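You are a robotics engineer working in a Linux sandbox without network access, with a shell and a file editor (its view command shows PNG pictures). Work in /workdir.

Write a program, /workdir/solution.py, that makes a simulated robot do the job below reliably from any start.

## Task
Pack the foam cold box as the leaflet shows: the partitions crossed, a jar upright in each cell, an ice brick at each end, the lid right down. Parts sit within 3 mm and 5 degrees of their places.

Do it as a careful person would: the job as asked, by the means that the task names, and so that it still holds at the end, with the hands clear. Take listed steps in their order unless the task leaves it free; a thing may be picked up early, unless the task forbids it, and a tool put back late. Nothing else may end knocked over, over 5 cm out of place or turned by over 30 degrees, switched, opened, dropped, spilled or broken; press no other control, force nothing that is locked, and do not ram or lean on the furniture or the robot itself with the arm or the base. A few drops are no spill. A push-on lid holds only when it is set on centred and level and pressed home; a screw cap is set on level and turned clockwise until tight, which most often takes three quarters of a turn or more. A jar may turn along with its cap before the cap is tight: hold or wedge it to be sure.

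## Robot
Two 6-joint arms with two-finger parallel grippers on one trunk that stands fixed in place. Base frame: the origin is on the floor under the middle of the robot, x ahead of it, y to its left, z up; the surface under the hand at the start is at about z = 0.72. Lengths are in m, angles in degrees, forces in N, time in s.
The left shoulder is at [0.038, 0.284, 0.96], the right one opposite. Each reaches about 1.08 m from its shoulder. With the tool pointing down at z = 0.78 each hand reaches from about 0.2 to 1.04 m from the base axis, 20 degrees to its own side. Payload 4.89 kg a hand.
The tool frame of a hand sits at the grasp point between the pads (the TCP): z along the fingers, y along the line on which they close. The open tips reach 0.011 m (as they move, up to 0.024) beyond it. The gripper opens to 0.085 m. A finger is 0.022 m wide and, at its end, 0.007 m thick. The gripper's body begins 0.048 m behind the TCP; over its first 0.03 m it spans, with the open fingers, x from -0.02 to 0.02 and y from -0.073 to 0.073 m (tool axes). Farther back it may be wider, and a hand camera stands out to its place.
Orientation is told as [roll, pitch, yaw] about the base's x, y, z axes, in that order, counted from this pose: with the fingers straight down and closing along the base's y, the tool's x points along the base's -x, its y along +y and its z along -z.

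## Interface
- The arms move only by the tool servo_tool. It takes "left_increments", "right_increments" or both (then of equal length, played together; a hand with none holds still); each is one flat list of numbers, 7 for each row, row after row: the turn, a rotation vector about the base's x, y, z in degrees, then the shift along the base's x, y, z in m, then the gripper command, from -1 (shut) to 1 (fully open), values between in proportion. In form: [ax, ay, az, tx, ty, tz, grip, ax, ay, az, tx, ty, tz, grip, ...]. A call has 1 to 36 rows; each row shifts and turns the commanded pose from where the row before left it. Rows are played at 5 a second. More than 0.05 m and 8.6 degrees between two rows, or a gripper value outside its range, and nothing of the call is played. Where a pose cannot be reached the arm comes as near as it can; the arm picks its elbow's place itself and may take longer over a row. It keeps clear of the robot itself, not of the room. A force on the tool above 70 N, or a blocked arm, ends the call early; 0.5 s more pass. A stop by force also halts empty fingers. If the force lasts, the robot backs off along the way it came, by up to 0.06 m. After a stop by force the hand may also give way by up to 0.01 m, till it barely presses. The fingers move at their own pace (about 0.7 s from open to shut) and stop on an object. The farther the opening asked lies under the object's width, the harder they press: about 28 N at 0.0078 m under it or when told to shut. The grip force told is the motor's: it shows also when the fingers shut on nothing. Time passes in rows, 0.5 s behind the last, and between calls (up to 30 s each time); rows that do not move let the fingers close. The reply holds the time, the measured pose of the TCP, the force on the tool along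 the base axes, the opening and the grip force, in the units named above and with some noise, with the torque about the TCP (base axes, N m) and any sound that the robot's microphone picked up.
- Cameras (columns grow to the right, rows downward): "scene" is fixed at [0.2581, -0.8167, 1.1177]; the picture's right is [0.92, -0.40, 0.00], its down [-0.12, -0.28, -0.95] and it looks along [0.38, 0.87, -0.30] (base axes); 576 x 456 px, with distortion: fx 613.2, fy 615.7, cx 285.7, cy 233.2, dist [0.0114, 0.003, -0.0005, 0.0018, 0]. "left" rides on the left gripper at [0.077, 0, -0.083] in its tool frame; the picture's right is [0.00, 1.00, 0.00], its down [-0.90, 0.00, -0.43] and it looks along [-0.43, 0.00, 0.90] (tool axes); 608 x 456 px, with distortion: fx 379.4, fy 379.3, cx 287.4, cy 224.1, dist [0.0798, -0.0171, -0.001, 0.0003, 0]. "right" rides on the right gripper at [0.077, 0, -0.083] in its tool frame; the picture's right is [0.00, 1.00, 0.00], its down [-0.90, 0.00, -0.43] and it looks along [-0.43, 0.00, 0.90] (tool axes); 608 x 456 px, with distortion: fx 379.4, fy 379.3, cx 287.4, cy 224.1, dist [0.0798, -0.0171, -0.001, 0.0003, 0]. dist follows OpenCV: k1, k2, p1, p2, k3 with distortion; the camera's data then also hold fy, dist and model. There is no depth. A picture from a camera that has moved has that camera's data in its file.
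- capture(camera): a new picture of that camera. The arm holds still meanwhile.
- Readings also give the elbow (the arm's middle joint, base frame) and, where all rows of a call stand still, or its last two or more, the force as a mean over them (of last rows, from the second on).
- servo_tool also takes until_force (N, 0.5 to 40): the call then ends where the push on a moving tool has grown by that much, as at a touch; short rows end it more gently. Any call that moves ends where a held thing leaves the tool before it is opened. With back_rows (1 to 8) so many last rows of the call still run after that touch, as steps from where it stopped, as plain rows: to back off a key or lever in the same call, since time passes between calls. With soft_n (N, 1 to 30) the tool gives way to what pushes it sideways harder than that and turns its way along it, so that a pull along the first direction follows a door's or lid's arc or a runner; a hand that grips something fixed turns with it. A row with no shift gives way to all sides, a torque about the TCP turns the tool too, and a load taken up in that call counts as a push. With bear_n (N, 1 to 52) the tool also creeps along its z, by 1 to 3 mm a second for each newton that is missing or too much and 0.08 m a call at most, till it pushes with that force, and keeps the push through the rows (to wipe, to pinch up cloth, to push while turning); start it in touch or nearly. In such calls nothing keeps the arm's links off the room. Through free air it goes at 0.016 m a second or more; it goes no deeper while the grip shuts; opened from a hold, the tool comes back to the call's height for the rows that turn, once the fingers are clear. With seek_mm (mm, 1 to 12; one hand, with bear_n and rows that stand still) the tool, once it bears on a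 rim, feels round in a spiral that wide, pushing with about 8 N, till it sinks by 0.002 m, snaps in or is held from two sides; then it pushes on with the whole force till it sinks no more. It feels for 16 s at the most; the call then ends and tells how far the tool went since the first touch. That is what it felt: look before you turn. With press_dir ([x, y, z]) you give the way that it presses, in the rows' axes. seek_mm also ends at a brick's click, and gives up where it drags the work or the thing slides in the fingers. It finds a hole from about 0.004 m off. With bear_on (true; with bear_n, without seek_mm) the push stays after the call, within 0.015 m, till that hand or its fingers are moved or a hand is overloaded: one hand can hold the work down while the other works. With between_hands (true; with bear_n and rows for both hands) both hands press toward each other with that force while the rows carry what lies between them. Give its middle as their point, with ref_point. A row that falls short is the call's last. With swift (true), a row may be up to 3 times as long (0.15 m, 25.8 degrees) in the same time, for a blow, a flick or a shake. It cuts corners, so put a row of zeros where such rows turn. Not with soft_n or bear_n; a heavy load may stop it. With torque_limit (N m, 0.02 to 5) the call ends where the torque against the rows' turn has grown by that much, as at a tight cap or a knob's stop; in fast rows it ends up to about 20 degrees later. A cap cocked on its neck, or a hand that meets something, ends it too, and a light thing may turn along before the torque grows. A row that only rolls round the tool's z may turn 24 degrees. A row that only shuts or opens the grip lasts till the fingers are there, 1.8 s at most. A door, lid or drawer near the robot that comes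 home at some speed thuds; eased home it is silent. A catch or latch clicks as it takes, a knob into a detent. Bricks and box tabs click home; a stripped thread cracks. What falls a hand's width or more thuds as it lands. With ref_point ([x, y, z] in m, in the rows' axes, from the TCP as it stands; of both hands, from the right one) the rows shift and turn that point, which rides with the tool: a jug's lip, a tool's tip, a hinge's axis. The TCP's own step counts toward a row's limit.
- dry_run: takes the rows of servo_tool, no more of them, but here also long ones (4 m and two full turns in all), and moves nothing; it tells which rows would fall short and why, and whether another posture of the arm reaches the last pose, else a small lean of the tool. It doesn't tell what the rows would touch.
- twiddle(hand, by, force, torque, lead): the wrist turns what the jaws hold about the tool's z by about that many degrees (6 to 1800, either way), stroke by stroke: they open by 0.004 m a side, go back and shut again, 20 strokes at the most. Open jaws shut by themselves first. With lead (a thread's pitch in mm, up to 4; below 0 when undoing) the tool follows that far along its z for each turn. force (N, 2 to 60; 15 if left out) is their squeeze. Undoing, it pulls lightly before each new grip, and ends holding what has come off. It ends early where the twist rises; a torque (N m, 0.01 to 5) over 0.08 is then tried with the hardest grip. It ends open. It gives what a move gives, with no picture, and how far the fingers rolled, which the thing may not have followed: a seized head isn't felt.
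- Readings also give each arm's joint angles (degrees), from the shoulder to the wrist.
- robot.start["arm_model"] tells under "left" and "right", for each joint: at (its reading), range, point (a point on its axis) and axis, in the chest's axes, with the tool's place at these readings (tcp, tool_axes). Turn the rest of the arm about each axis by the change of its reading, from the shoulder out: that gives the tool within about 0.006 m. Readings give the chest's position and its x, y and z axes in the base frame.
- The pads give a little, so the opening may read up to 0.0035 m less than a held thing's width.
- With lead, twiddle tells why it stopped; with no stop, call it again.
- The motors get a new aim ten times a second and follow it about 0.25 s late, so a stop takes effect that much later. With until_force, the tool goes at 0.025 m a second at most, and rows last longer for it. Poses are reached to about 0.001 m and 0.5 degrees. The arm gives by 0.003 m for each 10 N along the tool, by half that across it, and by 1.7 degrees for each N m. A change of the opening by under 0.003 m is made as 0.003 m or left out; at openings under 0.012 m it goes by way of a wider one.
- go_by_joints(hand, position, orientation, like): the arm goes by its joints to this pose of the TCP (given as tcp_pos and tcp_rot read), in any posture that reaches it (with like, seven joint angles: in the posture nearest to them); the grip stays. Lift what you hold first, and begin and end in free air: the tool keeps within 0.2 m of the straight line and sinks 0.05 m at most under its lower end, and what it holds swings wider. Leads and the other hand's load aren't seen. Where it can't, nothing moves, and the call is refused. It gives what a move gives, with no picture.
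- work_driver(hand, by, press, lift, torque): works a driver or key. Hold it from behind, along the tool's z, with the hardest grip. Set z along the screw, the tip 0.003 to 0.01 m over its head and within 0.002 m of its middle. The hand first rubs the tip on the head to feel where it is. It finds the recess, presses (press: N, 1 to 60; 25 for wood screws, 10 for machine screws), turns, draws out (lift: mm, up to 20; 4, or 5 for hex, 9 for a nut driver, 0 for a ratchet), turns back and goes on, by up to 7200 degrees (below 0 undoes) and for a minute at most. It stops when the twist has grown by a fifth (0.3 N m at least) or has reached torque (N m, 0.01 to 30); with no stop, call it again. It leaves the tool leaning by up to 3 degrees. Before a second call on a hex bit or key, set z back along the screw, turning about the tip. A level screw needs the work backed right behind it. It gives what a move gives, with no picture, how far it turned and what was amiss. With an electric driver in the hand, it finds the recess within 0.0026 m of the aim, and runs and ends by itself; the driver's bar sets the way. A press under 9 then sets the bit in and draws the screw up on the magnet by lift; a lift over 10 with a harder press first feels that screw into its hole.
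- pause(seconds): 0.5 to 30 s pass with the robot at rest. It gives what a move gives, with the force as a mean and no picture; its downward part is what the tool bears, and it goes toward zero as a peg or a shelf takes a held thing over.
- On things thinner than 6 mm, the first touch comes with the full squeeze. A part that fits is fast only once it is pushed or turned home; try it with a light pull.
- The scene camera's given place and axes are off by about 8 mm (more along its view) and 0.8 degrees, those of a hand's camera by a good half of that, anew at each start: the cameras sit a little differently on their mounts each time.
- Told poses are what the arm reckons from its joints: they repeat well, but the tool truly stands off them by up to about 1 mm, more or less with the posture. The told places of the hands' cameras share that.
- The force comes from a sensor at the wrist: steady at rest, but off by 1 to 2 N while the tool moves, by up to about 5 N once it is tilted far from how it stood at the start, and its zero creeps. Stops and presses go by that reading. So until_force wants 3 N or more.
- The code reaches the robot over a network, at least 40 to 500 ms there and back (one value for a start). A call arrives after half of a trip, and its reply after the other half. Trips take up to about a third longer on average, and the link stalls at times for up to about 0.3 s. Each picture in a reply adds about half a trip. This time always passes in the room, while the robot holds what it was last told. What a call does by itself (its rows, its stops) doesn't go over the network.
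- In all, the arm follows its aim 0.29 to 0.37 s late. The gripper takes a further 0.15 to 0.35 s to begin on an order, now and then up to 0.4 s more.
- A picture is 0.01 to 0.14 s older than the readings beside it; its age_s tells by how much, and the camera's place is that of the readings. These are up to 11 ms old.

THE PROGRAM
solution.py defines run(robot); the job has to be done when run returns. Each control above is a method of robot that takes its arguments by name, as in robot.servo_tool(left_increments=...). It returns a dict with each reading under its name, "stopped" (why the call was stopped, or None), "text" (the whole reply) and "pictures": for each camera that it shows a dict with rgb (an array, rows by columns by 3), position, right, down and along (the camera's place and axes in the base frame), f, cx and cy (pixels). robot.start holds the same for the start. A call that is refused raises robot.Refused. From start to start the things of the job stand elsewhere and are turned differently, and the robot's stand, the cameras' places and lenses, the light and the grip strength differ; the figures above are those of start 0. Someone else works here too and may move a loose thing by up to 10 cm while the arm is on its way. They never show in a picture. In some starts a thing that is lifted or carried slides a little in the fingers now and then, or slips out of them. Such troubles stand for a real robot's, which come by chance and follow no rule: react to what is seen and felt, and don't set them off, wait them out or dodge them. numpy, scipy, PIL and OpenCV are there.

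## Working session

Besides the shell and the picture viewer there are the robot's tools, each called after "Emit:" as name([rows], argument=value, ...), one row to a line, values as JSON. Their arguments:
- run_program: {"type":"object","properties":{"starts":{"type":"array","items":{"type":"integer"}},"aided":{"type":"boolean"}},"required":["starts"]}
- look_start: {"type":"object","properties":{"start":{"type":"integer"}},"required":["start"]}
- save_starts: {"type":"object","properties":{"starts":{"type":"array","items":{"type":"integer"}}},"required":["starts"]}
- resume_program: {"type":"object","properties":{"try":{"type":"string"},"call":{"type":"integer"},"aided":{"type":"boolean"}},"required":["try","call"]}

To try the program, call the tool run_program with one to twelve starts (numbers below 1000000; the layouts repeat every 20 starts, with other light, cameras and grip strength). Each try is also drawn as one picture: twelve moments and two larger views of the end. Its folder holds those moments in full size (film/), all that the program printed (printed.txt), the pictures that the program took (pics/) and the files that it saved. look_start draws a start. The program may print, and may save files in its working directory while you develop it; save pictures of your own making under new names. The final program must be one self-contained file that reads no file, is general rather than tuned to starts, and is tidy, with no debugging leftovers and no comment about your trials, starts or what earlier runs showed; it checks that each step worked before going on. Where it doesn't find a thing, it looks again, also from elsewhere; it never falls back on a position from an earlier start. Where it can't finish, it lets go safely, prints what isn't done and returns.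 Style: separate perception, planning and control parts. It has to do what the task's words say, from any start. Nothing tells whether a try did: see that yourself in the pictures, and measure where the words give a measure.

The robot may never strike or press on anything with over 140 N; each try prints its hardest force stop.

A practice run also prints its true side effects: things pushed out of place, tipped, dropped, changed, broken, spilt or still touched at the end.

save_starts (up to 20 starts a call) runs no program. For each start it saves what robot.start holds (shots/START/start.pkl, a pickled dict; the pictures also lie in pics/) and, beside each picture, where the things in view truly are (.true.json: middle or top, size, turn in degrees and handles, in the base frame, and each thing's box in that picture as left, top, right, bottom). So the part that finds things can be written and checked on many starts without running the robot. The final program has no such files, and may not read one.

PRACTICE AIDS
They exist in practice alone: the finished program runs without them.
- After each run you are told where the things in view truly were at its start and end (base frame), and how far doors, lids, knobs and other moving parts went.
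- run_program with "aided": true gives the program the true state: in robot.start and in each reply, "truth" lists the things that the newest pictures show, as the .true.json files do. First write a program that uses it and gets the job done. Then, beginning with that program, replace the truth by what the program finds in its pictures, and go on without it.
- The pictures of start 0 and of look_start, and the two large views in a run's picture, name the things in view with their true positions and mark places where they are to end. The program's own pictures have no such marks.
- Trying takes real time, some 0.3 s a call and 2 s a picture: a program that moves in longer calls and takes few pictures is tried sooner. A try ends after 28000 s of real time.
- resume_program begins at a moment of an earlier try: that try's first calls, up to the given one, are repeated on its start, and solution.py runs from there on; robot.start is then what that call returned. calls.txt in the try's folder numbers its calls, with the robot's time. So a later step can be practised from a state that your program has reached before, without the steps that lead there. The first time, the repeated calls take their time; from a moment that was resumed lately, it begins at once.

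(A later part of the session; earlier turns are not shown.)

```bash
cd /workdir && cat src/c_vision.py
```

```text
class View:
    """A hand camera's picture, with the parts of it that are hidden."""

    def __init__(self, picture, mount=np.eye(4)):
        u, _, vt = np.linalg.svd(np.array([picture["right"], picture["down"], picture["along"]], float).T)
        self.told = frame(picture["position"], u @ vt)
        self.pose = self.told @ mount
        self.focal = np.array([picture["f"], picture.get("fy", picture["f"])])
        self.centre = np.array([picture["cx"], picture["cy"]])
        self.distortion = picture.get("dist", np.zeros(5))
        self.rgb = cv2.GaussianBlur(np.asarray(picture["rgb"], np.float32), (0, 0), 0.7)
        self.clear = np.zeros(self.rgb.shape[:2], np.float32)
        self.clear[3:-3, 3:-3] = 1
        self.channels = {}

    def flat(self, points, camera=None):
        """Points as an ideal camera of focal length 1 sees them."""
        camera = self.pose if camera is None else camera
        local = (points - camera[:3, 3]) @ camera[:3, :3]
        return local[..., :2] / np.maximum(local[..., 2:], 0.005)

    def project(self, points, camera=None):
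        x, y = np.moveaxis(self.flat(points, camera), -1, 0)
        k1, k2, p1, p2, k3 = self.distortion
        r2 = np.minimum(x * x + y * y, 1.5)
        radial = 1 + r2 * (k1 + r2 * (k2 + r2 * k3))
        bent = [x * radial + 2 * p1 * x * y + p2 * (r2 + 2 * x * x),
                y * radial + 2 * p2 * x * y + p1 * (r2 + 2 * y * y)]
        return np.stack(bent, -1) * self.focal + self.centre

    def hide(self, points, margin=6):
        hull = cv2.convexHull(np.clip(self.project(points), -5000, 5000).astype(np.int32))
        cv2.fillConvexPoly(self.clear, hull, 0)
        cv2.polylines(self.clear, [hull], True, 0, 2 * margin)

    def hide_fingers(self, tool, opening):
        tip, inner = tip_length(opening), opening / 2
        finger = [(0.011, inner, tip), (0.011, inner + 0.008, tip), (0.014, inner + 0.016, tip - 0.016),
                  (0.016, inner + 0.02, tip - 0.04), (-0.011, inner, tip), (-0.02, inner, -0.048)]
        linkage = [(0.02, inner, tip - 0.04), (0.02, inner + 0.03, tip - 0.04), (0.02, 0.075, -0.048),
                   (-0.02, 0.075, -0.048), (-0.02, inner - 0.012, -0.048)]
        for part, side in itertools.product((finger, linkage), (-1, 1)):
            self.hide(apply(tool, np.array(part) * (1, side, 1)))

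    def channel(self, name):
        if name not in self.channels:
            total = self.rgb.sum(axis=2) + 20
            self.channels[name] = np.log(total) if name == "light" else self.rgb @ np.float32(HUES[name]) / total
        return self.channels[name]

    def paints(self):
        """How much each pixel looks like each paint, from -1 to 1; near 0 where it is too dark to tell."""
        levels = np.log(self.rgb + 6)
        colour = levels[..., ::2] - levels[..., 1:2]
        brightness = self.rgb.sum(axis=2)
        neutral = (np.abs(colour).max(axis=2) < 0.35) & (brightness >= np.median(brightness))
        colour -= np.median(colour[neutral], axis=0) if neutral.any() else 0
        likeness = []
        for first, last, width in COLOURS.values():
            span, offset = np.subtract(last, first), colour - first
            offset = offset - np.clip(offset @ span / (span @ span), 0, 1)[..., None] * span
            likeness.append(2 / (1 + ((offset ** 2).sum(axis=2) / width ** 2) ** 3) - 1)
        plain = np.minimum(-np.max(likeness, axis=0), 0.1)
        return np.float32([plain, *likeness] * np.clip(brightness / 50 - 0.3, 0, 1))

    def without_parts(self):
        """The same view with everything hidden that has the colours of the jars and bricks."""
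        vivid = cv2.morphologyEx(np.uint8(self.paints[0] < -0.3), cv2.MORPH_OPEN, np.ones((5, 5)))
        view = copy.copy(self)
        view.clear = self.clear * (cv2.dilate(cv2.morphologyEx(vivid, cv2.MORPH_CLOSE, np.ones((25, 25))), np.ones((5, 5))) == 0)
        return view


def sample(image, pixels):
    """Interpolates an image at pixel positions of any shape; zero outside it."""
    grid = np.float32(np.clip(pixels, -100, 5000)).reshape(len(pixels), -1, 2)
    return cv2.remap(image, grid[..., 0], grid[..., 1], cv2.INTER_LINEAR).reshape(pixels.shape[:-1])


def outline(piece, pose, view, spacing):
    """Points of the piece's silhouette, about `spacing` pixels apart, and its direction at them."""
    flat = view.flat(apply(pose, piece.points)) * view.focal
    ring = cv2.convexHull(np.float32(flat), returnPoints=False)[:, 0]
    ring = np.append(ring, ring[0])
    run = np.append(0, np.cumsum(np.linalg.norm(np.diff(flat[ring], axis=0), axis=1)))
    count = int(np.clip(run[-1] / spacing, 16, 400))
    stations = (np.arange(count) + 0.5) * run[-1] / count
    side = np.searchsorted(run, stations) - 1
    corners = piece.points[ring]
    along = corners[side + 1] - corners[side]
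    points = corners[side] + along * ((stations - run[side]) / np.diff(run)[side])[:, None]
    return points, along / np.linalg.norm(along, axis=1, keepdims=True)


def outward(start, end):
    """Unit normals of an outline's steps from `start` to `end`."""
    step = end - start
    return step[:, ::-1] * (1, -1) / np.maximum(np.linalg.norm(step, axis=1, keepdims=True), 1e-12)


@dataclass
class Edges:
    """Visible outline points of a shape and the edges found beside them."""
    points: np.ndarray
    normals: np.ndarray
    pixels: np.ndarray
    found: np.ndarray
    visible: float

    def misfit(self, view, pose, camera=None):
        return ((view.project(apply(pose, self.points), camera) - self.pixels) * self.normals).sum(axis=1)


def find_edges(shape, pose, view, reach, floor=-np.inf):
    """Looks `reach` pixels to both sides of the outline above the height `floor`."""
    offsets = np.arange(-reach - 1, reach + 1.1, 0.5)
    columns, total = [], 0
    for piece in shape.pieces:
        points, along = outline(piece, pose, view, spacing=5)
        placed = apply(pose, points)
        pixels = view.project(placed)
        normals = outward(pixels, view.project(apply(pose, points + 1e-4 * along)))
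        total += np.sum(placed[:, 2] > floor)
        keep = (placed[:, 2] > floor) & (sample(view.clear, pixels[:, None])[:, 0] > 0.99)
        if not keep.any():
            continue
        points, pixels, normals = points[keep], pixels[keep], normals[keep]
        across = pixels[:, None] + offsets[:, None] * normals[:, None]
        strip = across[:, :, None] + np.arange(-2, 3)[:, None] * (normals[:, ::-1] * (1, -1))[:, None, None]
        profile = sample(view.channel(piece.channel), strip).mean(axis=2)
        slope = piece.sign * (profile[:, :-2] - profile[:, 2:]) / EDGE_SLOPE[piece.channel]
        before, middle, after = slope[:, :-2], slope[:, 1:-1], slope[:, 2:]
        peak = (middle > 1) & (middle >= before) & (middle > after) & (sample(view.clear, across)[:, 2:-2] > 0.5)
        merit = peak * np.sqrt(np.abs(middle)) * np.exp(-(offsets[2:-2] / reach) ** 2)
        best = np.arange(len(points)), merit.argmax(axis=1)
        bend = np.minimum(before[best] - 2 * middle[best] + after[best], -1e-6)
        offset = offsets[2:-2][best[1]] + 0.25 * np.clip((before[best] - after[best]) / bend, -1, 1)
        columns.append((points, normals, pixels + offset[:, None] * normals, merit[best] > 0))
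    if not columns:
        return Edges(np.zeros((0, 3)), np.zeros((0, 2)), np.zeros((0, 2)), np.zeros(0, bool), 0.0)
    points, normals, pixels, found = (np.concatenate(column) for column in zip(*columns))
    return Edges(points, normals, pixels, found, len(points) / total)


@dataclass
class Fit:
    pose: np.ndarray
    visible: float      # the share of the outline that is in view
    support: float      # the share of that which lies on edges
    weakest: float      # the same, for the ends or the sides alone, whichever is less
    edges: Edges = field(repr=False)


LEVEL = np.array([0.01, 0.01, 0.0002, 0.02, 0.02, 5.0])
FREE = np.array([0.01, 0.01, 0.005, 1.5, 1.5, 5.0])


def refine(shape, pose, view, leeway=LEVEL, reaches=(8, 5, 3, 2.5, 2.5), floor=-np.inf, more_views=()):
    """Draws a pose onto the picture's edges; `leeway` is how far it may be off along and about its axes."""
    pivot = upright(z=shape.top)
    leeway = np.array(leeway) * ((1, 1, 1, 1, 1, 1e-3) if shape.round else 1)

    def moved(step):
        return pose @ pivot @ nudge(step * leeway) @ upright(z=-shape.top)

    step = np.zeros(6)
    for reach in reaches:
        seen = [(find_edges(shape, moved(step), each, reach, floor), each) for each in (view, *more_views)]
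        misfit, *others = (np.concatenate([edges.misfit(each, trial) for edges, each in seen])
                           for trial in map(moved, [step, *(step + 0.01 * np.eye(6))]))
        slopes = (others - misfit).T / 0.01
        found, change = np.concatenate([edges.found for edges, _ in seen]), np.zeros(6)
        for scale in np.geomspace(reach, reach / 4, 5):
            weights = 0.3 * found / (1 + ((misfit + slopes @ change) / scale) ** 2) ** 2
            weighted = slopes.T * weights
            change = np.linalg.solve(weighted @ slopes + np.eye(6), -weighted @ misfit - step)
        step += change
    return judge(shape, moved(step), view, floor)


def judge(shape, pose, view, floor=-np.inf):
    edges = find_edges(shape, pose, view, 2.5, floor)
    misfit = edges.misfit(view, pose)
    edges.found &= np.abs(misfit) < 1.6
    glare = sample(view.channel("light"), edges.pixels[:, None])[:, 0] > np.log(755) if len(misfit) else False
    weights = np.where(glare & ~edges.found, 0.33, 1.0)
    support = edges.found.sum() / max(weights.sum(), 1)
    say = np.array([edges.misfit(view, pose @ upright(*shift)) - misfit for shift in np.eye(2) * 1e-4]) ** 2
    say *= weights / (say.sum(axis=0) + 1e-12)
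    weakest = np.min((say @ edges.found + 3 * support) / (say.sum(axis=1) + 3))
    return Fit(pose, edges.visible, support, weakest, edges)


class Plan:
    """A view redrawn as seen from straight above, true to scale at one height."""
    CELL = 0.002

    def __init__(self, view, height, centre, half):
        self.view, self.height = view, height
        self.size = 2 * int(half / self.CELL) + 1
        self.corner = np.asarray(centre[:2]) - self.size // 2 * self.CELL
        rows, columns = np.mgrid[:self.size, :self.size] * self.CELL
        self.pixels = view.project(np.stack([columns + self.corner[0], rows + self.corner[1],
                                             np.full_like(rows, height)], -1))
        self.clear = cv2.erode(np.float32(sample(view.clear, self.pixels) > 0.99), np.ones((5, 5)))
        self.fields = {}

    def cells(self, points):
        eye = self.view.pose[:3, 3]
        on_plane = eye + (points - eye) * ((self.height - eye[2]) / (points[:, 2:] - eye[2]))
        return (on_plane[:, :2] - self.corner) / self.CELL

    def directions(self, name):
        """Which way the channel grows at each cell: a unit vector at an edge, shorter elsewhere."""
        if name not in self.fields:
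            image = sample(cv2.GaussianBlur(self.view.channel(name), (0, 0), 1.0), self.pixels)
            growth = np.stack([cv2.Sobel(image, -1, 1, 0), cv2.Sobel(image, -1, 0, 1)], -1) / 8
            length = np.sqrt((growth ** 2).sum(axis=2) + (1.5 * EDGE_SLOPE[name]) ** 2)
            self.fields[name] = cv2.GaussianBlur(growth * (self.clear / length)[..., None], (0, 0), 0.7)
        return self.fields[name]

    def likeness(self, shape, pose, span, floor):
        """How well the shape's outline agrees with the edges, for shifts of up to `span` cells."""
        total, count = np.zeros((2 * span + 1, 2 * span + 1), np.float32), 1
        for piece in shape.pieces:
            points, along = outline(piece, pose, self.view, spacing=9)
            placed = apply(pose, points)
            above = placed[:, 2] > floor
            cells = self.cells(placed[above])
            normals = outward(cells, self.cells(apply(pose, points + 1e-4 * along)[above]))
            directions = self.directions(piece.channel)
            windows = np.lib.stride_tricks.sliding_window_view(directions, total.shape, axis=(0, 1))
            first = np.clip(np.round(cells).astype(int) - span, 0, len(windows) - 1)
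            total += piece.sign * np.tensordot(np.float32(normals), windows[first[:, 1], first[:, 0]], 2)
            count += len(cells)
        return total / count


def detect(shape, view, centre, radius, yaws=None, rest=None, leeway=LEVEL, floor=-np.inf, most=8):
    """Fits of the shape standing within `radius` of `centre`, the likeliest first."""
    rest = shape.rest if rest is None else rest
    extent = np.linalg.norm(shape.points[:, :2], axis=1).max()
    if shape.round:
        yaws = [0.0]
    elif yaws is None:
        yaws = np.arange(0, 180, np.degrees(0.006 / extent))
    span = int(min(radius, 0.04) / Plan.CELL)
    plan = Plan(view, rest + shape.top, centre, radius + extent + 0.1)
    tiles = int(np.ceil(radius / 0.08 - 0.5))
    guesses = []
    for shift in itertools.product(np.arange(-tiles, tiles + 1) * 0.08, repeat=2):
        x, y = np.add(centre[:2], shift)
        if np.any(np.abs(view.flat(np.array([x, y, plan.height]))) > (0.9, 0.7)):
            continue
        scores = np.array([plan.likeness(shape, upright(x, y, rest, yaw), span, floor) for yaw in yaws])
        best = scores.max(axis=0)
        for row, column in np.argwhere((best > 0.2) & (best == cv2.dilate(best, np.ones((7, 7))))):
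            guesses.append((best[row, column], upright(x + (column - span) * Plan.CELL, y + (row - span) * Plan.CELL,
                                                       rest, yaws[scores[:, row, column].argmax()])))
    fits = []
    for _, guess in sorted(guesses, key=lambda guess: -guess[0]):
        if len(fits) < most and all(apart(guess, fit.pose) > 0.012 for fit in fits):
            fits.append(refine(shape, guess, view, leeway, (5, 3, 2.5, 2.5), floor))
    return sorted(fits, key=lambda fit: -fit.support * np.sqrt(fit.visible))


def convincing(shape, fit, view):
    if fit.support < shape.sure or fit.weakest < 0.75 * shape.sure or fit.visible < 0.2:
        return False
    if shape.rival is None:
        return True
    yaws = yaw_of(fit.pose) + np.array([-2, 0, 2])
    return not any(rival.support > max(shape.rival.sure, fit.support - 0.04)
                   for rival in detect(shape.rival, view, fit.pose[:3, 3], 0.024, yaws, most=2))


def spot(shape, view, guess, leeway=LEVEL, rises=(0.0,), wanted=lambda pose: True, wide=True):
    """The thing at or near a guessed pose, or else the nearest one in the picture; None if there is none."""
    def search(radius, yaws, most):
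        fits = [fit for rise in rises
                for fit in detect(shape, view, guess[:3, 3], radius, yaws, guess[2, 3] + rise, leeway, most=most)]
        if yaws is not None:
            fits.append(refine(shape, guess, view, leeway, (5, 3, 2.5, 2.5)))
        return [fit for fit in fits if wanted(fit.pose) and convincing(shape, fit, view)]

    fits = search(0.024, yaw_of(guess) + np.arange(-6, 7, 1.5), 2)
    if not fits and wide:
        fits = search(0.16, None, 6)
    if not fits:
        return None
    nearest = min(fits, key=lambda fit: apart(fit.pose, guess))
    best = max((fit for fit in fits if apart(fit.pose, nearest.pose) < 0.03), key=lambda fit: fit.support)
    if abs(wrap(yaw_of(best.pose) - yaw_of(guess), period=360)) > 90:
        best.pose = best.pose @ upright(yaw=180)
    return best


def fit_held(shape, view, pose):
    """A part in the fingers, which may have slid down and swung since it was at `pose`."""
    leeway, best = (0.002, 0.001, 0.004, 0.3, 1.5, 0.5), None
    for swing in (0, -6, 6, -12, 12):
        swung = pose @ nudge((0, 0, shape.top, 0, swing, 0)) @ upright(z=-shape.top)
        for slide in np.arange(0, 0.017, 0.004):
            fit = refine(shape, upright(z=-slide) @ swung, view, leeway)
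            best = fit if best is None or fit.support > best.support + 0.05 * bool(swing) else best
        if best.support > 0.8:
            break
    return best


def clings(shape, view, pose, gap):
    """Whether a part let go at `pose` has gone aside with one of the fingers, which opened by the vector `gap`."""
    leeway = (0.001, 0.0007, 0.001, 0.3, 0.3, 0.3)
    stayed, *aside = (refine(shape, frame(side * gap) @ pose, view, leeway, (4, 2.5, 2.5)) for side in (0, -1, 1))
    return max(fit.support for fit in aside) > max(stayed.support, 0.6)


def fit_packed(shape, view, pose):
    """A part standing in the box at about `pose`, by what shows of its top; None if it isn't there."""
    floor = pose[2, 3] + shape.top - (0.016 if shape.round else 0.006)
    leeway = (0.003, 0.003, 0.0002, 0.02, 0.02, 2.0)
    fits = detect(shape, view, pose[:3, 3], 0.012, [yaw_of(pose)], pose[2, 3], leeway, floor, most=1)
    best = max(fits + [refine(shape, pose, view, leeway, (5, 3, 2.5, 2.5), floor)], key=lambda fit: fit.support)
    return best if best.support > 0.5 else None


def calibrate(views, fits):
    """The camera's true place on its mount and the box's pose, from views of the box; also the misfit in pixels."""
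    leeway = np.array([0.004, 0.004, 0.007, 0.5, 0.5, 0.5])
    corners = BOX.pieces[0].points
    seen = [view.project(apply(fit.pose, corners)) for view, fit in zip(views, fits)]
    first = upright(*fits[0].pose[:2, 3], TABLE, yaw_of(fits[0].pose))

    def unpack(values):
        return nudge(values[:6] * leeway), first @ upright(values[6] / 100, values[7] / 100, 0, values[8])

    def misfits(values):
        mount, box = unpack(values)
        return np.concatenate([(view.project(apply(box, corners), view.told @ mount) - pixels).ravel()
                               for view, pixels in zip(views, seen)])

    values = least_squares(lambda values: np.append(misfits(values), values[:6]), np.zeros(9), loss="soft_l1").x
    return (*unpack(values), np.sqrt(np.mean(misfits(values) ** 2)))


# ============================================================================
# Perception of a part that has fallen and may lie any way up: by its colours.
# ============================================================================

def cloud(scene, spacing):
    """Surface points of a list of (shape, pose), and their paints."""
    return (np.vstack([apply(pose, shape.skin(spacing)[0]) for shape, pose in scene]),
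            np.concatenate([shape.skin(spacing)[2] for shape, _ in scene]))


class Traces:
    """The colours in a view that the known scene does not account for, and how far off that scene is."""

    def __init__(self, shape, view, scene):
        self.view, self.eye = view, view.pose[:3, 3]
        points, paints = cloud(scene, 0.002)
        ranges = np.linalg.norm(points - self.eye, axis=1)
        nearest = np.full(view.clear.shape, 1e5, np.float32)
        np.minimum.at(nearest, self.pixels(points), np.round(ranges * 1000) * 8 + paints)
        nearest = cv2.erode(nearest, np.ones((5, 5)))
        self.range = np.where(view.clear > 0.5, nearest // 8 / 1000, 0)
        likeness = view.paints * view.clear
        for paint in range(1, len(PAINTS)):
            expected = cv2.dilate(np.uint8(nearest % 8 == paint), np.ones((7, 7))) > 0
            likeness[paint, expected] = np.minimum(likeness[paint, expected], 0)
        self.likeness = np.array([cv2.GaussianBlur(image, (0, 0), 2.0) for image in likeness])
        own = [paint for paint in set(shape.skin(0.008)[2]) if paint]
        self.coloured = np.float32(self.likeness[own].max(axis=0) > 0.3)

    def pixels(self, points):
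        """Rows and columns; what is out of the picture falls on its hidden border."""
        pixels = np.clip(self.view.project(points) + 0.5, 0, np.array(self.view.clear.shape[::-1]) - 1).astype(int)
        return pixels[..., 1], pixels[..., 0]

    def haze(self, points):
        """How much of the shape's colours shows round each point."""
        return cv2.blur(self.coloured, (41, 41))[self.pixels(points)]

    def spill(self, points, normals):
        """How much of the shape's colours shows just outside the outline of a skin."""
        sight = self.eye - points
        rim = np.abs((sight * normals).sum(axis=-1)) < 0.3 * np.linalg.norm(sight, axis=-1)
        return (rim * self.coloured[self.pixels(points + 0.008 * normals)]).sum(axis=-1) / (rim.sum(axis=-1) + 1)

    def compare(self, points, normals, paints):
        """The picture area that each point of a skin stands for, and how well its paint is matched."""
        sight = self.eye - points
        ranges = np.linalg.norm(sight, axis=-1)
        pixels = self.pixels(points)
        facing = np.maximum((sight * normals).sum(axis=-1), 0) / ranges * (ranges < self.range[pixels] + 0.005)
        return facing / ranges ** 2, np.maximum(self.likeness[(paints, *pixels)], -np.minimum(4 * facing ** 2, 1))


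def fit_fallen(shape, views, scene, around, half_x, half_y, loose):
    """The pose of a part that is not in the known scene, in a rectangle round a pose; None if none shows.

    One that is `loose`, out of the box, has to show all of its colours.
    """
    traces = [Traces(shape, view, scene) for view in views]
    random = np.random.default_rng(0)

    def voxels(points):
        cells = (points - on_table(around)[:3, 3] + (0.36, 0.36, 0.003)) / 0.003
        return tuple(np.moveaxis(np.clip(cells, 0, (239, 239, 79)).astype(int), -1, 0))

    taken = np.zeros((240, 240, 80), bool)
    taken[..., 0] = taken[voxels(cloud(scene, 0.002)[0])] = True
    ground = cv2.dilate(np.float32((taken * np.arange(80)).max(axis=2)), np.ones((5, 5)))

    def compare(places, turns, spacing):
        """As in Traces, with how far each pose is in doubt: smaller than what shows, inside something or in the air."""
        points, normals, paints = shape.skin(spacing)
        points, normals = (points - shape.middle) @ turns.mT + places[..., None, :], normals @ turns.mT
        area, match = np.moveaxis([trace.compare(points, normals, paints) for trace in traces], 1, 0)
        spill = np.mean([trace.spill(points, normals) for trace in traces], axis=0)
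        cells = voxels(points - 0.004 * normals)
        hovering = np.maximum((cells[2] - ground[cells[:2]]).min(axis=-1) - 5, 0) / 6
        return area, match, paints, 1.5 * spill + 4 * taken[cells].mean(axis=-1) + hovering ** 2

    def merit(places, turns, spacing):
        area, match, _, doubt = compare(places, turns, spacing)
        gain = (area * match).sum(axis=(0, -1))
        return gain - doubt * np.abs(gain)

    def moved(places, turns, steps):
        twists = Rotation.from_rotvec(0.35 * steps[..., 3:].reshape(-1, 3)).as_matrix()
        return places + 0.01 * steps[..., :3], turns @ twists.reshape(*steps.shape[:-1], 3, 3)

    places = apply(on_table(around), random.uniform((-half_x, -half_y, 0.013), (half_x, half_y, 0.125), (40000, 3)))
    pull = np.mean([trace.haze(places) for trace in traces], axis=0)
    if pull.max() < 0.15:
        return None
    places = random.choice(places, 2000, p=pull ** 3 / np.sum(pull ** 3))
    turns = Rotation.random(len(places), random).as_matrix()
    merits = merit(places, turns, 0.008)
    for size, keep in zip(np.geomspace(1, 0.15, 20), np.geomspace(80, 8, 20).astype(int)):
        best = np.argsort(-merits)[:keep]
        steps = random.normal(size=(keep, 24, 6)) * size
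        steps[:, :2] = 0
        places, turns = moved(places[best, None], turns[best, None], steps)
        turns[:, 1] = turns[:, 1] @ DOWN
        merits = merit(places, turns, 0.008)
        best = np.arange(keep), merits.argmax(axis=1)
        places, turns, merits = places[best], turns[best], merits[best]
    place, turn = places[merits.argmax()], turns[merits.argmax()]
    step, spread = np.zeros(6), 0.1 * np.eye(6)
    for _ in range(16):
        steps = random.multivariate_normal(step, spread, 100)
        best = steps[np.argsort(-merit(*moved(place, turn, steps), 0.003))[:16]]
        step, spread = best.mean(axis=0), (best - step).T @ (best - step) / len(best)
    place, turn = moved(place, turn, step)
    area, match, paints, doubt = compare(place, turn, 0.004)
    matched = np.array([(area * match)[:, paints == paint].sum(axis=1) for paint in set(paints) if paint])
    share = matched.sum(axis=0) / (area[:, paints > 0].sum(axis=1) + 1e-9) * (1 - doubt)
    pose = frame(place - turn @ shape.middle, turn)
    _note(shape, np.median(matched.sum(axis=0)), np.median(share), pose)
    if np.median(matched.sum(axis=0)) < 120 or np.median(share) < 0.25 or (loose and matched.sum(axis=1).min() < 0):
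        return None
    return pose


def sharpen(shape, pose, views):
    """Draws a fallen part's pose onto the edges in several views, which also tell a brick's top from its foot."""
    def worth(pose):
        return sum(judge(outlined, pose, view).edges.found.sum() for view in views)

    outlined = FALLEN_JAR if shape is JAR else shape
    starts = [pose] if shape.round else [pose, pose @ frame((0, 0, shape.top), DOWN)]
    leeway = (0.003, 0.003, 0.003, 5, 5, 5)
    poses = [refine(outlined, start, views[0], leeway, (reach, 6, 4, 2.5, 2.5), more_views=views[1:]).pose
             for start in starts for reach in (6, 14)]
    return max(poses + starts, key=worth)


def _note(*a):
    pass
```

```bash
cd /workdir && cat src/d_plan.py src/e_control.py
```

```text
# ============================================================================
# Planning: where the parts go, how they are held and from where they are seen.
# ============================================================================

FLOOR = 0.014       # the box's floor above its foot
LID_SEAT = 0.062    # the lid's foot above the box's when it is right down
CARRY = TABLE + 0.104   # a carried part's foot clears everything on the table at this height
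TRAVEL = TABLE + 0.16   # and so does an empty hand with its TCP at this one


@dataclass
class Handling:
    height: float           # of the TCP above the part's foot
    approach: float         # opening on the way down
    widths: tuple           # least and greatest opening read while it is held
    release: float          # opening to let go
    distance: float         # from which it is measured
    look_turn: float = 0.0  # the hand's yaw for that, from the part's
    along: float = 0.0      # of the TCP from the part's middle
    squeezes: tuple = (0, 0)    # openings asked for holding it, tried in turn
    tolerance: float = 0.003    # how far from its place it may be seen to stand


# The long partition is held off its middle, so that the fingers pass the short one.
# The lid is held lightly, as a firm grip squashes it out of shape.
HANDLING = {
    SHORT_CARD: Handling(0.049, 0.016, (0.001, 0.005), release=0.018, distance=0.22, look_turn=90),
    LONG_CARD: Handling(0.049, 0.016, (0.001, 0.005), release=0.018, distance=0.22, look_turn=90, along=-0.02),
    JAR: Handling(0.075, 0.066, (0.044, 0.049), release=0.056, distance=0.2, tolerance=0.002),
    BRICK: Handling(0.069, 0.046, (0.024, 0.028), release=0.036, distance=0.22, tolerance=0.0023),
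    LID: Handling(0.069, 0.04, (0.018, 0.027), release=0.04, distance=0.29, look_turn=90, squeezes=(0.023, 0.021)),
}
PARTITIONS = (SHORT_CARD, LONG_CARD)


@dataclass(eq=False)
class Place:
    shape: Shape
    pose: np.ndarray    # in the box's frame


CONTENTS = [Place(SHORT_CARD, upright(0, 0, FLOOR, -90)), Place(LONG_CARD, upright(0, 0, FLOOR)),
            *[Place(JAR, upright(x, y, FLOOR, -90)) for y in (-0.0308, 0.0308) for x in (0.0348, -0.0348)],
            *[Place(BRICK, upright(x, 0, FLOOR, -90)) for x in (0.0905, -0.0905)]]
LID_PLACE = Place(LID, upright(z=LID_SEAT))

# Spots that together show one half of the table, for y on that side.
SWEEP = [(0.64, 0.3), (0.8, 0.3), (0.7, 0.02), (0.48, 0.3), (0.52, 0.02), (0.7, 0.54), (0.86, 0.06)]
# Distance, yaw and lean of views of the box.
OVERHEAD_VIEW = (0.29, 0, 0)
CALIBRATION_VIEWS = [(0.31, 70, 0), (0.31, -70, 0), (0.24, 0, 0), (0.26, -20, 20)]
INSPECTION_VIEWS = [(0.26, 35, 20), (0.26, -35, 20)]
FALLEN_VIEWS = [(0.27, 65, 12), (0.27, 0, -44), (0.27, -65, 12)]


def pointing(position, yaw=0.0, lean=0.0):
    """A tool pose with the fingers down, leaning away from the camera's side by `lean`."""
    return frame(position, Rotation.from_euler("yz", [-lean, yaw], degrees=True).as_matrix() @ DOWN)


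def viewpoint(target, distance, yaw=0.0, lean=0.0):
    """The tool pose that shows `target` in the part of the picture that the fingers leave free."""
    sight = CAMERA_PLACE + distance * np.array([-np.sin(np.radians(18)), 0, np.cos(np.radians(18))])
    tool = pointing((0, 0, 0), yaw, lean)
    tool[:3, 3] = target - tool[:3, :3] @ sight
    return tool


def top_of(shape, pose):
    return apply(pose, (0, 0, shape.top))


def foot_of(shape, pose):
    """The height of a thing's lowest point."""
    return apply(pose, shape.points)[:, 2].min()


def box_viewpoint(box, distance, yaw, lean):
    return viewpoint(top_of(BOX, box), distance, wrap(yaw_of(box) - 90) + yaw, lean)


def levelled(pose):
    return upright(*pose[:3, 3], yaw_of(pose))


def at_height(pose, z):
    return upright(z=z - pose[2, 3]) @ pose


def facing(pose, yaw):
    """The pose itself or its half turn, whichever has its yaw nearer to `yaw`."""
    return pose if abs(wrap(yaw_of(pose) - yaw, period=360)) <= 90 else pose @ upright(yaw=180)


def tool_on_part(shape, lean):
    handling = HANDLING[shape]
    return pointing((handling.along, 0, handling.height), 0, lean)


def inside(box, pose, margin=0.0):
    return bool(np.all(np.abs(relative(box, pose)[:2, 3]) - margin < (0.125, 0.08)))


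def misplacement(shape, pose, target):
    """How far the worst point of a part is from where it belongs, seen from above."""
    if shape.round:
        return apart(pose, target)
    ends = np.outer((-1, 1), (shape.points[:, 0].max(), 0, 0))
    return np.linalg.norm((apply(facing(pose, yaw_of(target)), ends) - apply(target, ends))[:, :2], axis=1).max()


def consensus(shape, poses):
    """The mean of those sightings of a part that another one bears out; None if there are none."""
    agreed = [pose for pose in poses if sum(misplacement(shape, pose, other) < 0.003 for other in poses) > 1]
    if not agreed:
        return None
    return upright(*np.mean([pose[:3, 3] for pose in agreed], axis=0),
                   np.mean([wrap(yaw_of(pose), yaw_of(agreed[0])) for pose in agreed]))


# ============================================================================
# Planning for a fallen part: how to take it, turn it and stand it up again.
# ============================================================================

MOST_SLANT = 36     # a part can be stood up by a tool that leans so much from its axis


@functools.cache
def gripper(width, opening):
    """The room that the hand takes up while it shuts from `opening` to `width`, in the tool's frame."""
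    tip, inner, outer = tip_length(width), width / 2, opening / 2
    solids = [Solid(0.02, outer + 0.031, -0.08, -0.048), Solid(0.045, 0, -0.2, -0.078),
              Solid(0.035, 0.025, -0.115, -0.062, x=0.068)]
    for half_x, thickness, back in ((0.011, 0.008, 0), (0.012, 0.015, 0.012), (0.02, 0.03, 0.038)):
        solids += [Solid(half_x, (outer + thickness - inner) / 2, -0.05, tip - back, y=side * (outer + thickness + inner) / 2)
                   for side in (-1, 1)]
    return Shape("gripper", [], solids, top=0, rest=0, sure=0)


def clearance(shape, pose, points):
    return distance_to(shape.solids, apply(np.linalg.inv(pose), points)).min()


@dataclass(eq=False)
class Grip:
    tool: np.ndarray    # in the part's frame
    width: float
    opening: float
    flaw: float         # grows as the hold is shallower, tighter to enter and farther off the part's middle

    def slant(self):
        return 180 - tilt_of(self.tool)

    @property
    def room(self):
        return gripper(self.width, self.opening)


@functools.cache
def grips_on(shape):
    """The ways to hold a jar or a brick, from all sides."""
    if shape.round:
        pinches = [((0, 0, z), upright(yaw=yaw), 0.047 if z > 0.055 else 0.05)
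                   for z in (0.012, 0.027, 0.045, 0.063) for yaw in range(0, 360, 15)]
    else:
        pinches = [((x, 0, z), upright(yaw=yaw), 0.026)
                   for x in (-0.04, -0.02, 0, 0.02, 0.04) for z in (0.007, 0.02, 0.033, 0.046, 0.059) for yaw in (0, 180)]
        pinches += [((x, 0, 0.033), nudge((0, 0, 0, roll, 0, 0)), 0.066)
                    for x in (-0.04, -0.023, 0.023, 0.04) for roll in (-90, 90)]
    grips = []
    for (point, axes, width), angle, depth in itertools.product(pinches, range(0, 360, 15), (0.012, 0.005)):
        tool = frame(point) @ axes @ nudge((0, 0, 0, 0, angle, 0)) @ upright(z=depth - tip_length(width))
        if apply(np.linalg.inv(tool), shape.points)[:, 2].min() > -0.04:
            flaw = np.linalg.norm(np.subtract(point, shape.middle)) / 0.05 + (depth < 0.01)
            grips += [Grip(tool, width, width + 0.018, flaw), Grip(tool, width, width + 0.009, flaw + 0.8)]
    return grips


def pickups(shape, pose, obstacles, tried):
    """Grips that get at a part lying at `pose`, the best first; those like the `tried` tool poses come late."""
    def cost(grip):
        tool = pose @ grip.tool
        likeness = sum(np.exp(-np.linalg.norm(relative(tool, other) - np.eye(4)) ** 2) for other in tried)
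        handovers = np.digitize(grip.slant, (MOST_SLANT, 125))
        return grip.flaw + ((180 - tilt_of(tool)) / 18) ** 2 + (twist_of(tool) / 180) ** 2 + 2 * handovers + 3 * likeness

    obstacles = obstacles[np.linalg.norm(obstacles - pose[:3, 3], axis=1) < 0.22]
    obstacles = np.vstack([obstacles, (0, 0, 0)])
    for grip in sorted((grip for grip in grips_on(shape) if tilt_of(pose @ grip.tool) > 138), key=cost):
        tool = pose @ grip.tool
        if (abs(twist_of(tool)) < 176 and apply(tool, grip.room.skin(0.004)[0])[:, 2].min() > TABLE + 0.007
                and clearance(grip.room, tool, obstacles) > 0.001):
            yield grip


@functools.cache
def handovers(shape, held, outward):
    """Grips that the hands take in turn till one can stand the part up, each with the part's turn for passing it.

    The two tools then lean toward each other, each from its own side. None if there is no such way.
    """
    if held.slant < MOST_SLANT:
        return []
    giver = apply(held.tool, held.room.skin(0.005)[0])
    grips = [grip for grip in grips_on(shape) if grip.slant < held.slant - 25 and not MOST_SLANT < grip.slant < 70
             and -0.55 < grip.tool[:3, 2] @ held.tool[:3, 2] < 0.3]
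    options = []
    for grip in sorted(grips, key=lambda grip: grip.flaw + grip.slant / 12)[:300]:
        half = np.arccos(grip.tool[:3, 2] @ held.tool[:3, 2]) / 2
        wanted = [(0, side * outward * np.sin(half), -np.cos(half)) for side in (-1, 1)]
        turn = frame(rotation=Rotation.align_vectors(wanted, [held.tool[:3, 2], grip.tool[:3, 2]])[0].as_matrix())
        twists = np.abs([twist_of(turn @ held.tool), twist_of(turn @ grip.tool)])
        room = min(clearance(grip.room, grip.tool, giver), 0.014) if twists.max() < 125 else 0
        if room > 0.005:
            options.append((grip.flaw + grip.slant / 12 + twists[1] / 180 - room / 0.005, grip, turn))
    for _, grip, turn in sorted(options, key=lambda option: option[0])[:6]:
        rest = handovers(shape, grip, -outward)
        if rest is not None:
            return [(grip, turn @ frame(-shape.middle)), *rest]
    return None


def resting_places(shape, grip, spots, obstacles):
    """Poses in which to set a part down on these spots, the best first: upright if the grip allows, else as it hangs."""
    def option(spot, turn):
        pose = upright(*spot[:2, 3]) @ turn @ frame(-shape.middle)
        pose = upright(z=spot[2, 3] - foot_of(shape, pose)) @ pose
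        room = min(clearance(shape, pose, obstacles), clearance(grip.room, pose @ grip.tool, obstacles), 0.02)
        return (twist_of(pose @ grip.tool) / 120) ** 2 - room / 0.003, pose

    options = []
    for rank, spot in enumerate(spots):
        if grip.slant < MOST_SLANT:
            turns = [upright(yaw=yaw_of(spot) + yaw) for yaw in range(0, 360, 30 if shape.round else 180)]
        else:
            turns = [frame(rotation=pointing((0, 0, 0), yaw)[:3, :3] @ grip.tool[:3, :3].T) for yaw in (-90, 90)]
        cost, pose = min((option(spot, turn) for turn in turns), key=lambda option: option[0])
        options.append((cost + rank / 8, pose))
    return [pose for _, pose in sorted(options, key=lambda option: option[0])]


# ============================================================================
# Control: one arm with its gripper and camera.
# ============================================================================

class Setback(Exception):
    """A step went wrong in a way that another attempt may mend."""


@dataclass
class Load:
    shape: Shape
    pose: np.ndarray    # in the tool's frame
    origin: np.ndarray  # where it may be set down again
    release: float      # opening to let go


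class Hand:
    def __init__(self, robot, side):
        self.robot, self.side = robot, side
        self.outward = 1 if side == "left" else -1
        self.read(robot.start)
        self.aim, self.opening = self.pose, FULL_OPENING
        self.mount, self.calibrated = np.eye(4), False
        self.load = None
        self.parked = False

    def read(self, reply):
        turn = Rotation.from_euler("xyz", reply[self.side + "_tcp_rot"], degrees=True)
        self.pose = frame(reply[self.side + "_tcp_pos"], turn.as_matrix() @ DOWN)
        self.width = reply[self.side + "_gripper_width"]
        self.grip_force = reply[self.side + "_gripper_force"]

    def step(self, start, goal):
        turn = Rotation.from_matrix(goal[:3, :3] @ start[:3, :3].T).as_rotvec(degrees=True)
        return np.append(turn, goal[:3, 3] - start[:3, 3])

    def increments(self, steps):
        command = 2 * self.opening / FULL_OPENING - 1
        return {self.side + "_increments": [float(value) for step in steps for value in (*step, command)]}

    def play(self, goal, shares, **options):
        """Goes toward `goal` in rows that take these shares of the way; tells why it was stopped, if it was."""
        step, self.parked = self.step(self.aim, goal), False
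        for first in range(0, len(shares), 36):
            reply = self.robot.servo_tool(**self.increments(np.outer(shares[first:first + 36], step)), **options)
            self.read(reply)
            if reply["stopped"]:
                if "row's line" in reply["stopped"] and step[3:].any():
                    share = (self.pose[:3, 3] - self.aim[:3, 3]) @ step[3:] / (step[3:] @ step[3:])
                    self.aim = frame(self.aim[:3, 3] + share * step[3:], self.aim[:3, :3])
                else:
                    self.aim = self.pose
                return reply["stopped"]
        self.aim = goal
        return None

    def rest(self, rows=3):
        for _ in range(3):
            if not self.play(self.aim, np.zeros(rows)):
                break

    def set_opening(self, opening):
        if opening != self.opening:
            self.opening = opening
            self.rest()

    def holds(self, least, greatest=FULL_OPENING):
        if not (least < self.width < greatest and self.grip_force > 0.6):
            self.rest(6)
        return least < self.width < greatest and self.grip_force > 0.6

    def check_load(self):
        if self.load and not self.holds(min(HANDLING[self.load.shape].widths[0], 0.01)):
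            name, self.load = self.load.shape.name, None
            raise Setback(f"the {name} slipped out of the fingers")

    def move(self, goal):
        """A straight, smooth move through free air, as near to `goal` as the arm gets."""
        for attempt in range(5):
            step = self.step(self.aim, goal)
            rows = int(np.ceil(1.5 * max(np.linalg.norm(step[3:]) / 0.04, np.linalg.norm(step[:3]) / 8.4, 0.1)))
            times = np.linspace(0, 1, rows + 1)
            stopped = self.play(goal, np.append(np.diff(times ** 2 * (3 - 2 * times)), 0))
            self.check_load()
            if stopped and "left the tool" not in stopped:
                raise Setback(f"the {self.side} arm was {stopped}")
            if not stopped:
                miss = self.step(self.pose, goal)
                if np.linalg.norm(miss[3:]) < 0.0015 and np.linalg.norm(miss[:3]) < 1:
                    return
                self.aim = self.pose
                if attempt:
                    return

    def lower(self, goal, force, pace=0.005):
        """A slow move that ends at a touch; tells whether there was one."""
        for _ in range(5):
            rows = int(np.linalg.norm(self.step(self.aim, goal)[3:]) / pace) + 1
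            stopped = self.play(goal, np.full(rows, 1 / rows), until_force=force)
            if not stopped or "left the tool" not in stopped:
                break
            self.check_load()
        return bool(stopped)

    def feel_toward(self, goal, force):
        """Moves the open fingers round a part; tells whether they got there."""
        return not self.lower(goal, force) or relative(self.pose, goal)[2, 3] < 0.005

    def set_down(self, goal, force):
        """Lowers to a touch, and once more if the arm has strayed sideways on its way."""
        touched = self.lower(goal, force)
        stray = self.pose[:2, 3] - goal[:2, 3]
        if not touched or np.linalg.norm(stray) < 0.0006:
            return touched
        self.move(upright(*-stray, 0.005) @ self.aim)
        return self.lower(upright(*-stray) @ goal, force)

    def press(self, tool, force):
        """Presses with shut fingers near this pose; gives the height at which they then lightly touch."""
        self.move(upright(z=0.035) @ tool)
        self.set_opening(0)
        self.lower(upright(z=-0.025) @ tool, force, pace=0.0025)
        self.move(upright(z=0.018) @ self.aim)
        self.rest(8)
        if not self.lower(upright(z=-0.008) @ tool, 3.5):
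            return -np.inf
        return apply(self.pose, [(side * 0.009, 0, tip_length(0)) for side in (-1, 1)])[:, 2].min()

    def rise(self):
        """Goes straight up till the fingers and their load are above everything."""
        short = TRAVEL - self.aim[2, 3]
        if self.load:
            short = CARRY - foot_of(self.load.shape, self.aim @ self.load.pose)
        if short > 0.002:
            self.move(upright(z=short) @ self.aim)

    def travel(self, goal):
        self.rise()
        for pose in self.route(self.aim, goal):
            self.move(pose)

    @staticmethod
    def route(start, goal):
        """The poses to pass, so that the wrist does not turn the short way round into its stop."""
        if abs(twist_of(goal) - twist_of(start)) < 150:
            return [goal]
        return [pointing((start[:3, 3] + goal[:3, 3]) / 2, (twist_of(goal) + twist_of(start)) / 2), goal]

    @property
    def lean(self):
        return np.degrees(np.arcsin(-self.aim[2, 0]))

    def park(self):
        if not self.parked:
            self.travel(pointing((0.45, 0.42 * self.outward, TABLE + 0.33)))
            self.parked = True

    def reaches(self, goals):
        """Whether the arm gets to all of these poses with a little to spare."""
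        shoulder = np.array([0.04, 0.4 * self.outward, 0])
        path = [self.aim]
        for goal in goals:
            away = (goal[:3, 3] - shoulder) * (1, 1, 0)
            path += self.route(path[-1], frame(0.012 * away / np.linalg.norm(away)) @ goal)
        steps = [self.step(start, goal) for start, goal in zip(path, path[1:])]
        try:
            return "fall short" not in self.robot.dry_run(**self.increments(steps))["text"]
        except self.robot.Refused:
            return False

    def look(self):
        view = View(self.robot.capture(camera=self.side)["pictures"][self.side], self.mount)
        view.hide_fingers(self.pose, self.width)
        return view

    def hide_load(self, view):
        if self.load:
            points = apply(self.pose @ self.load.pose, self.load.shape.points)
            view.hide(np.vstack([points, points - (0, 0, 0.008)]))

    def look_from(self, tool):
        self.rise()
        if not self.load:
            self.opening = FULL_OPENING
        self.travel(tool)
        view = self.look()
        self.hide_load(view)
        return view
```

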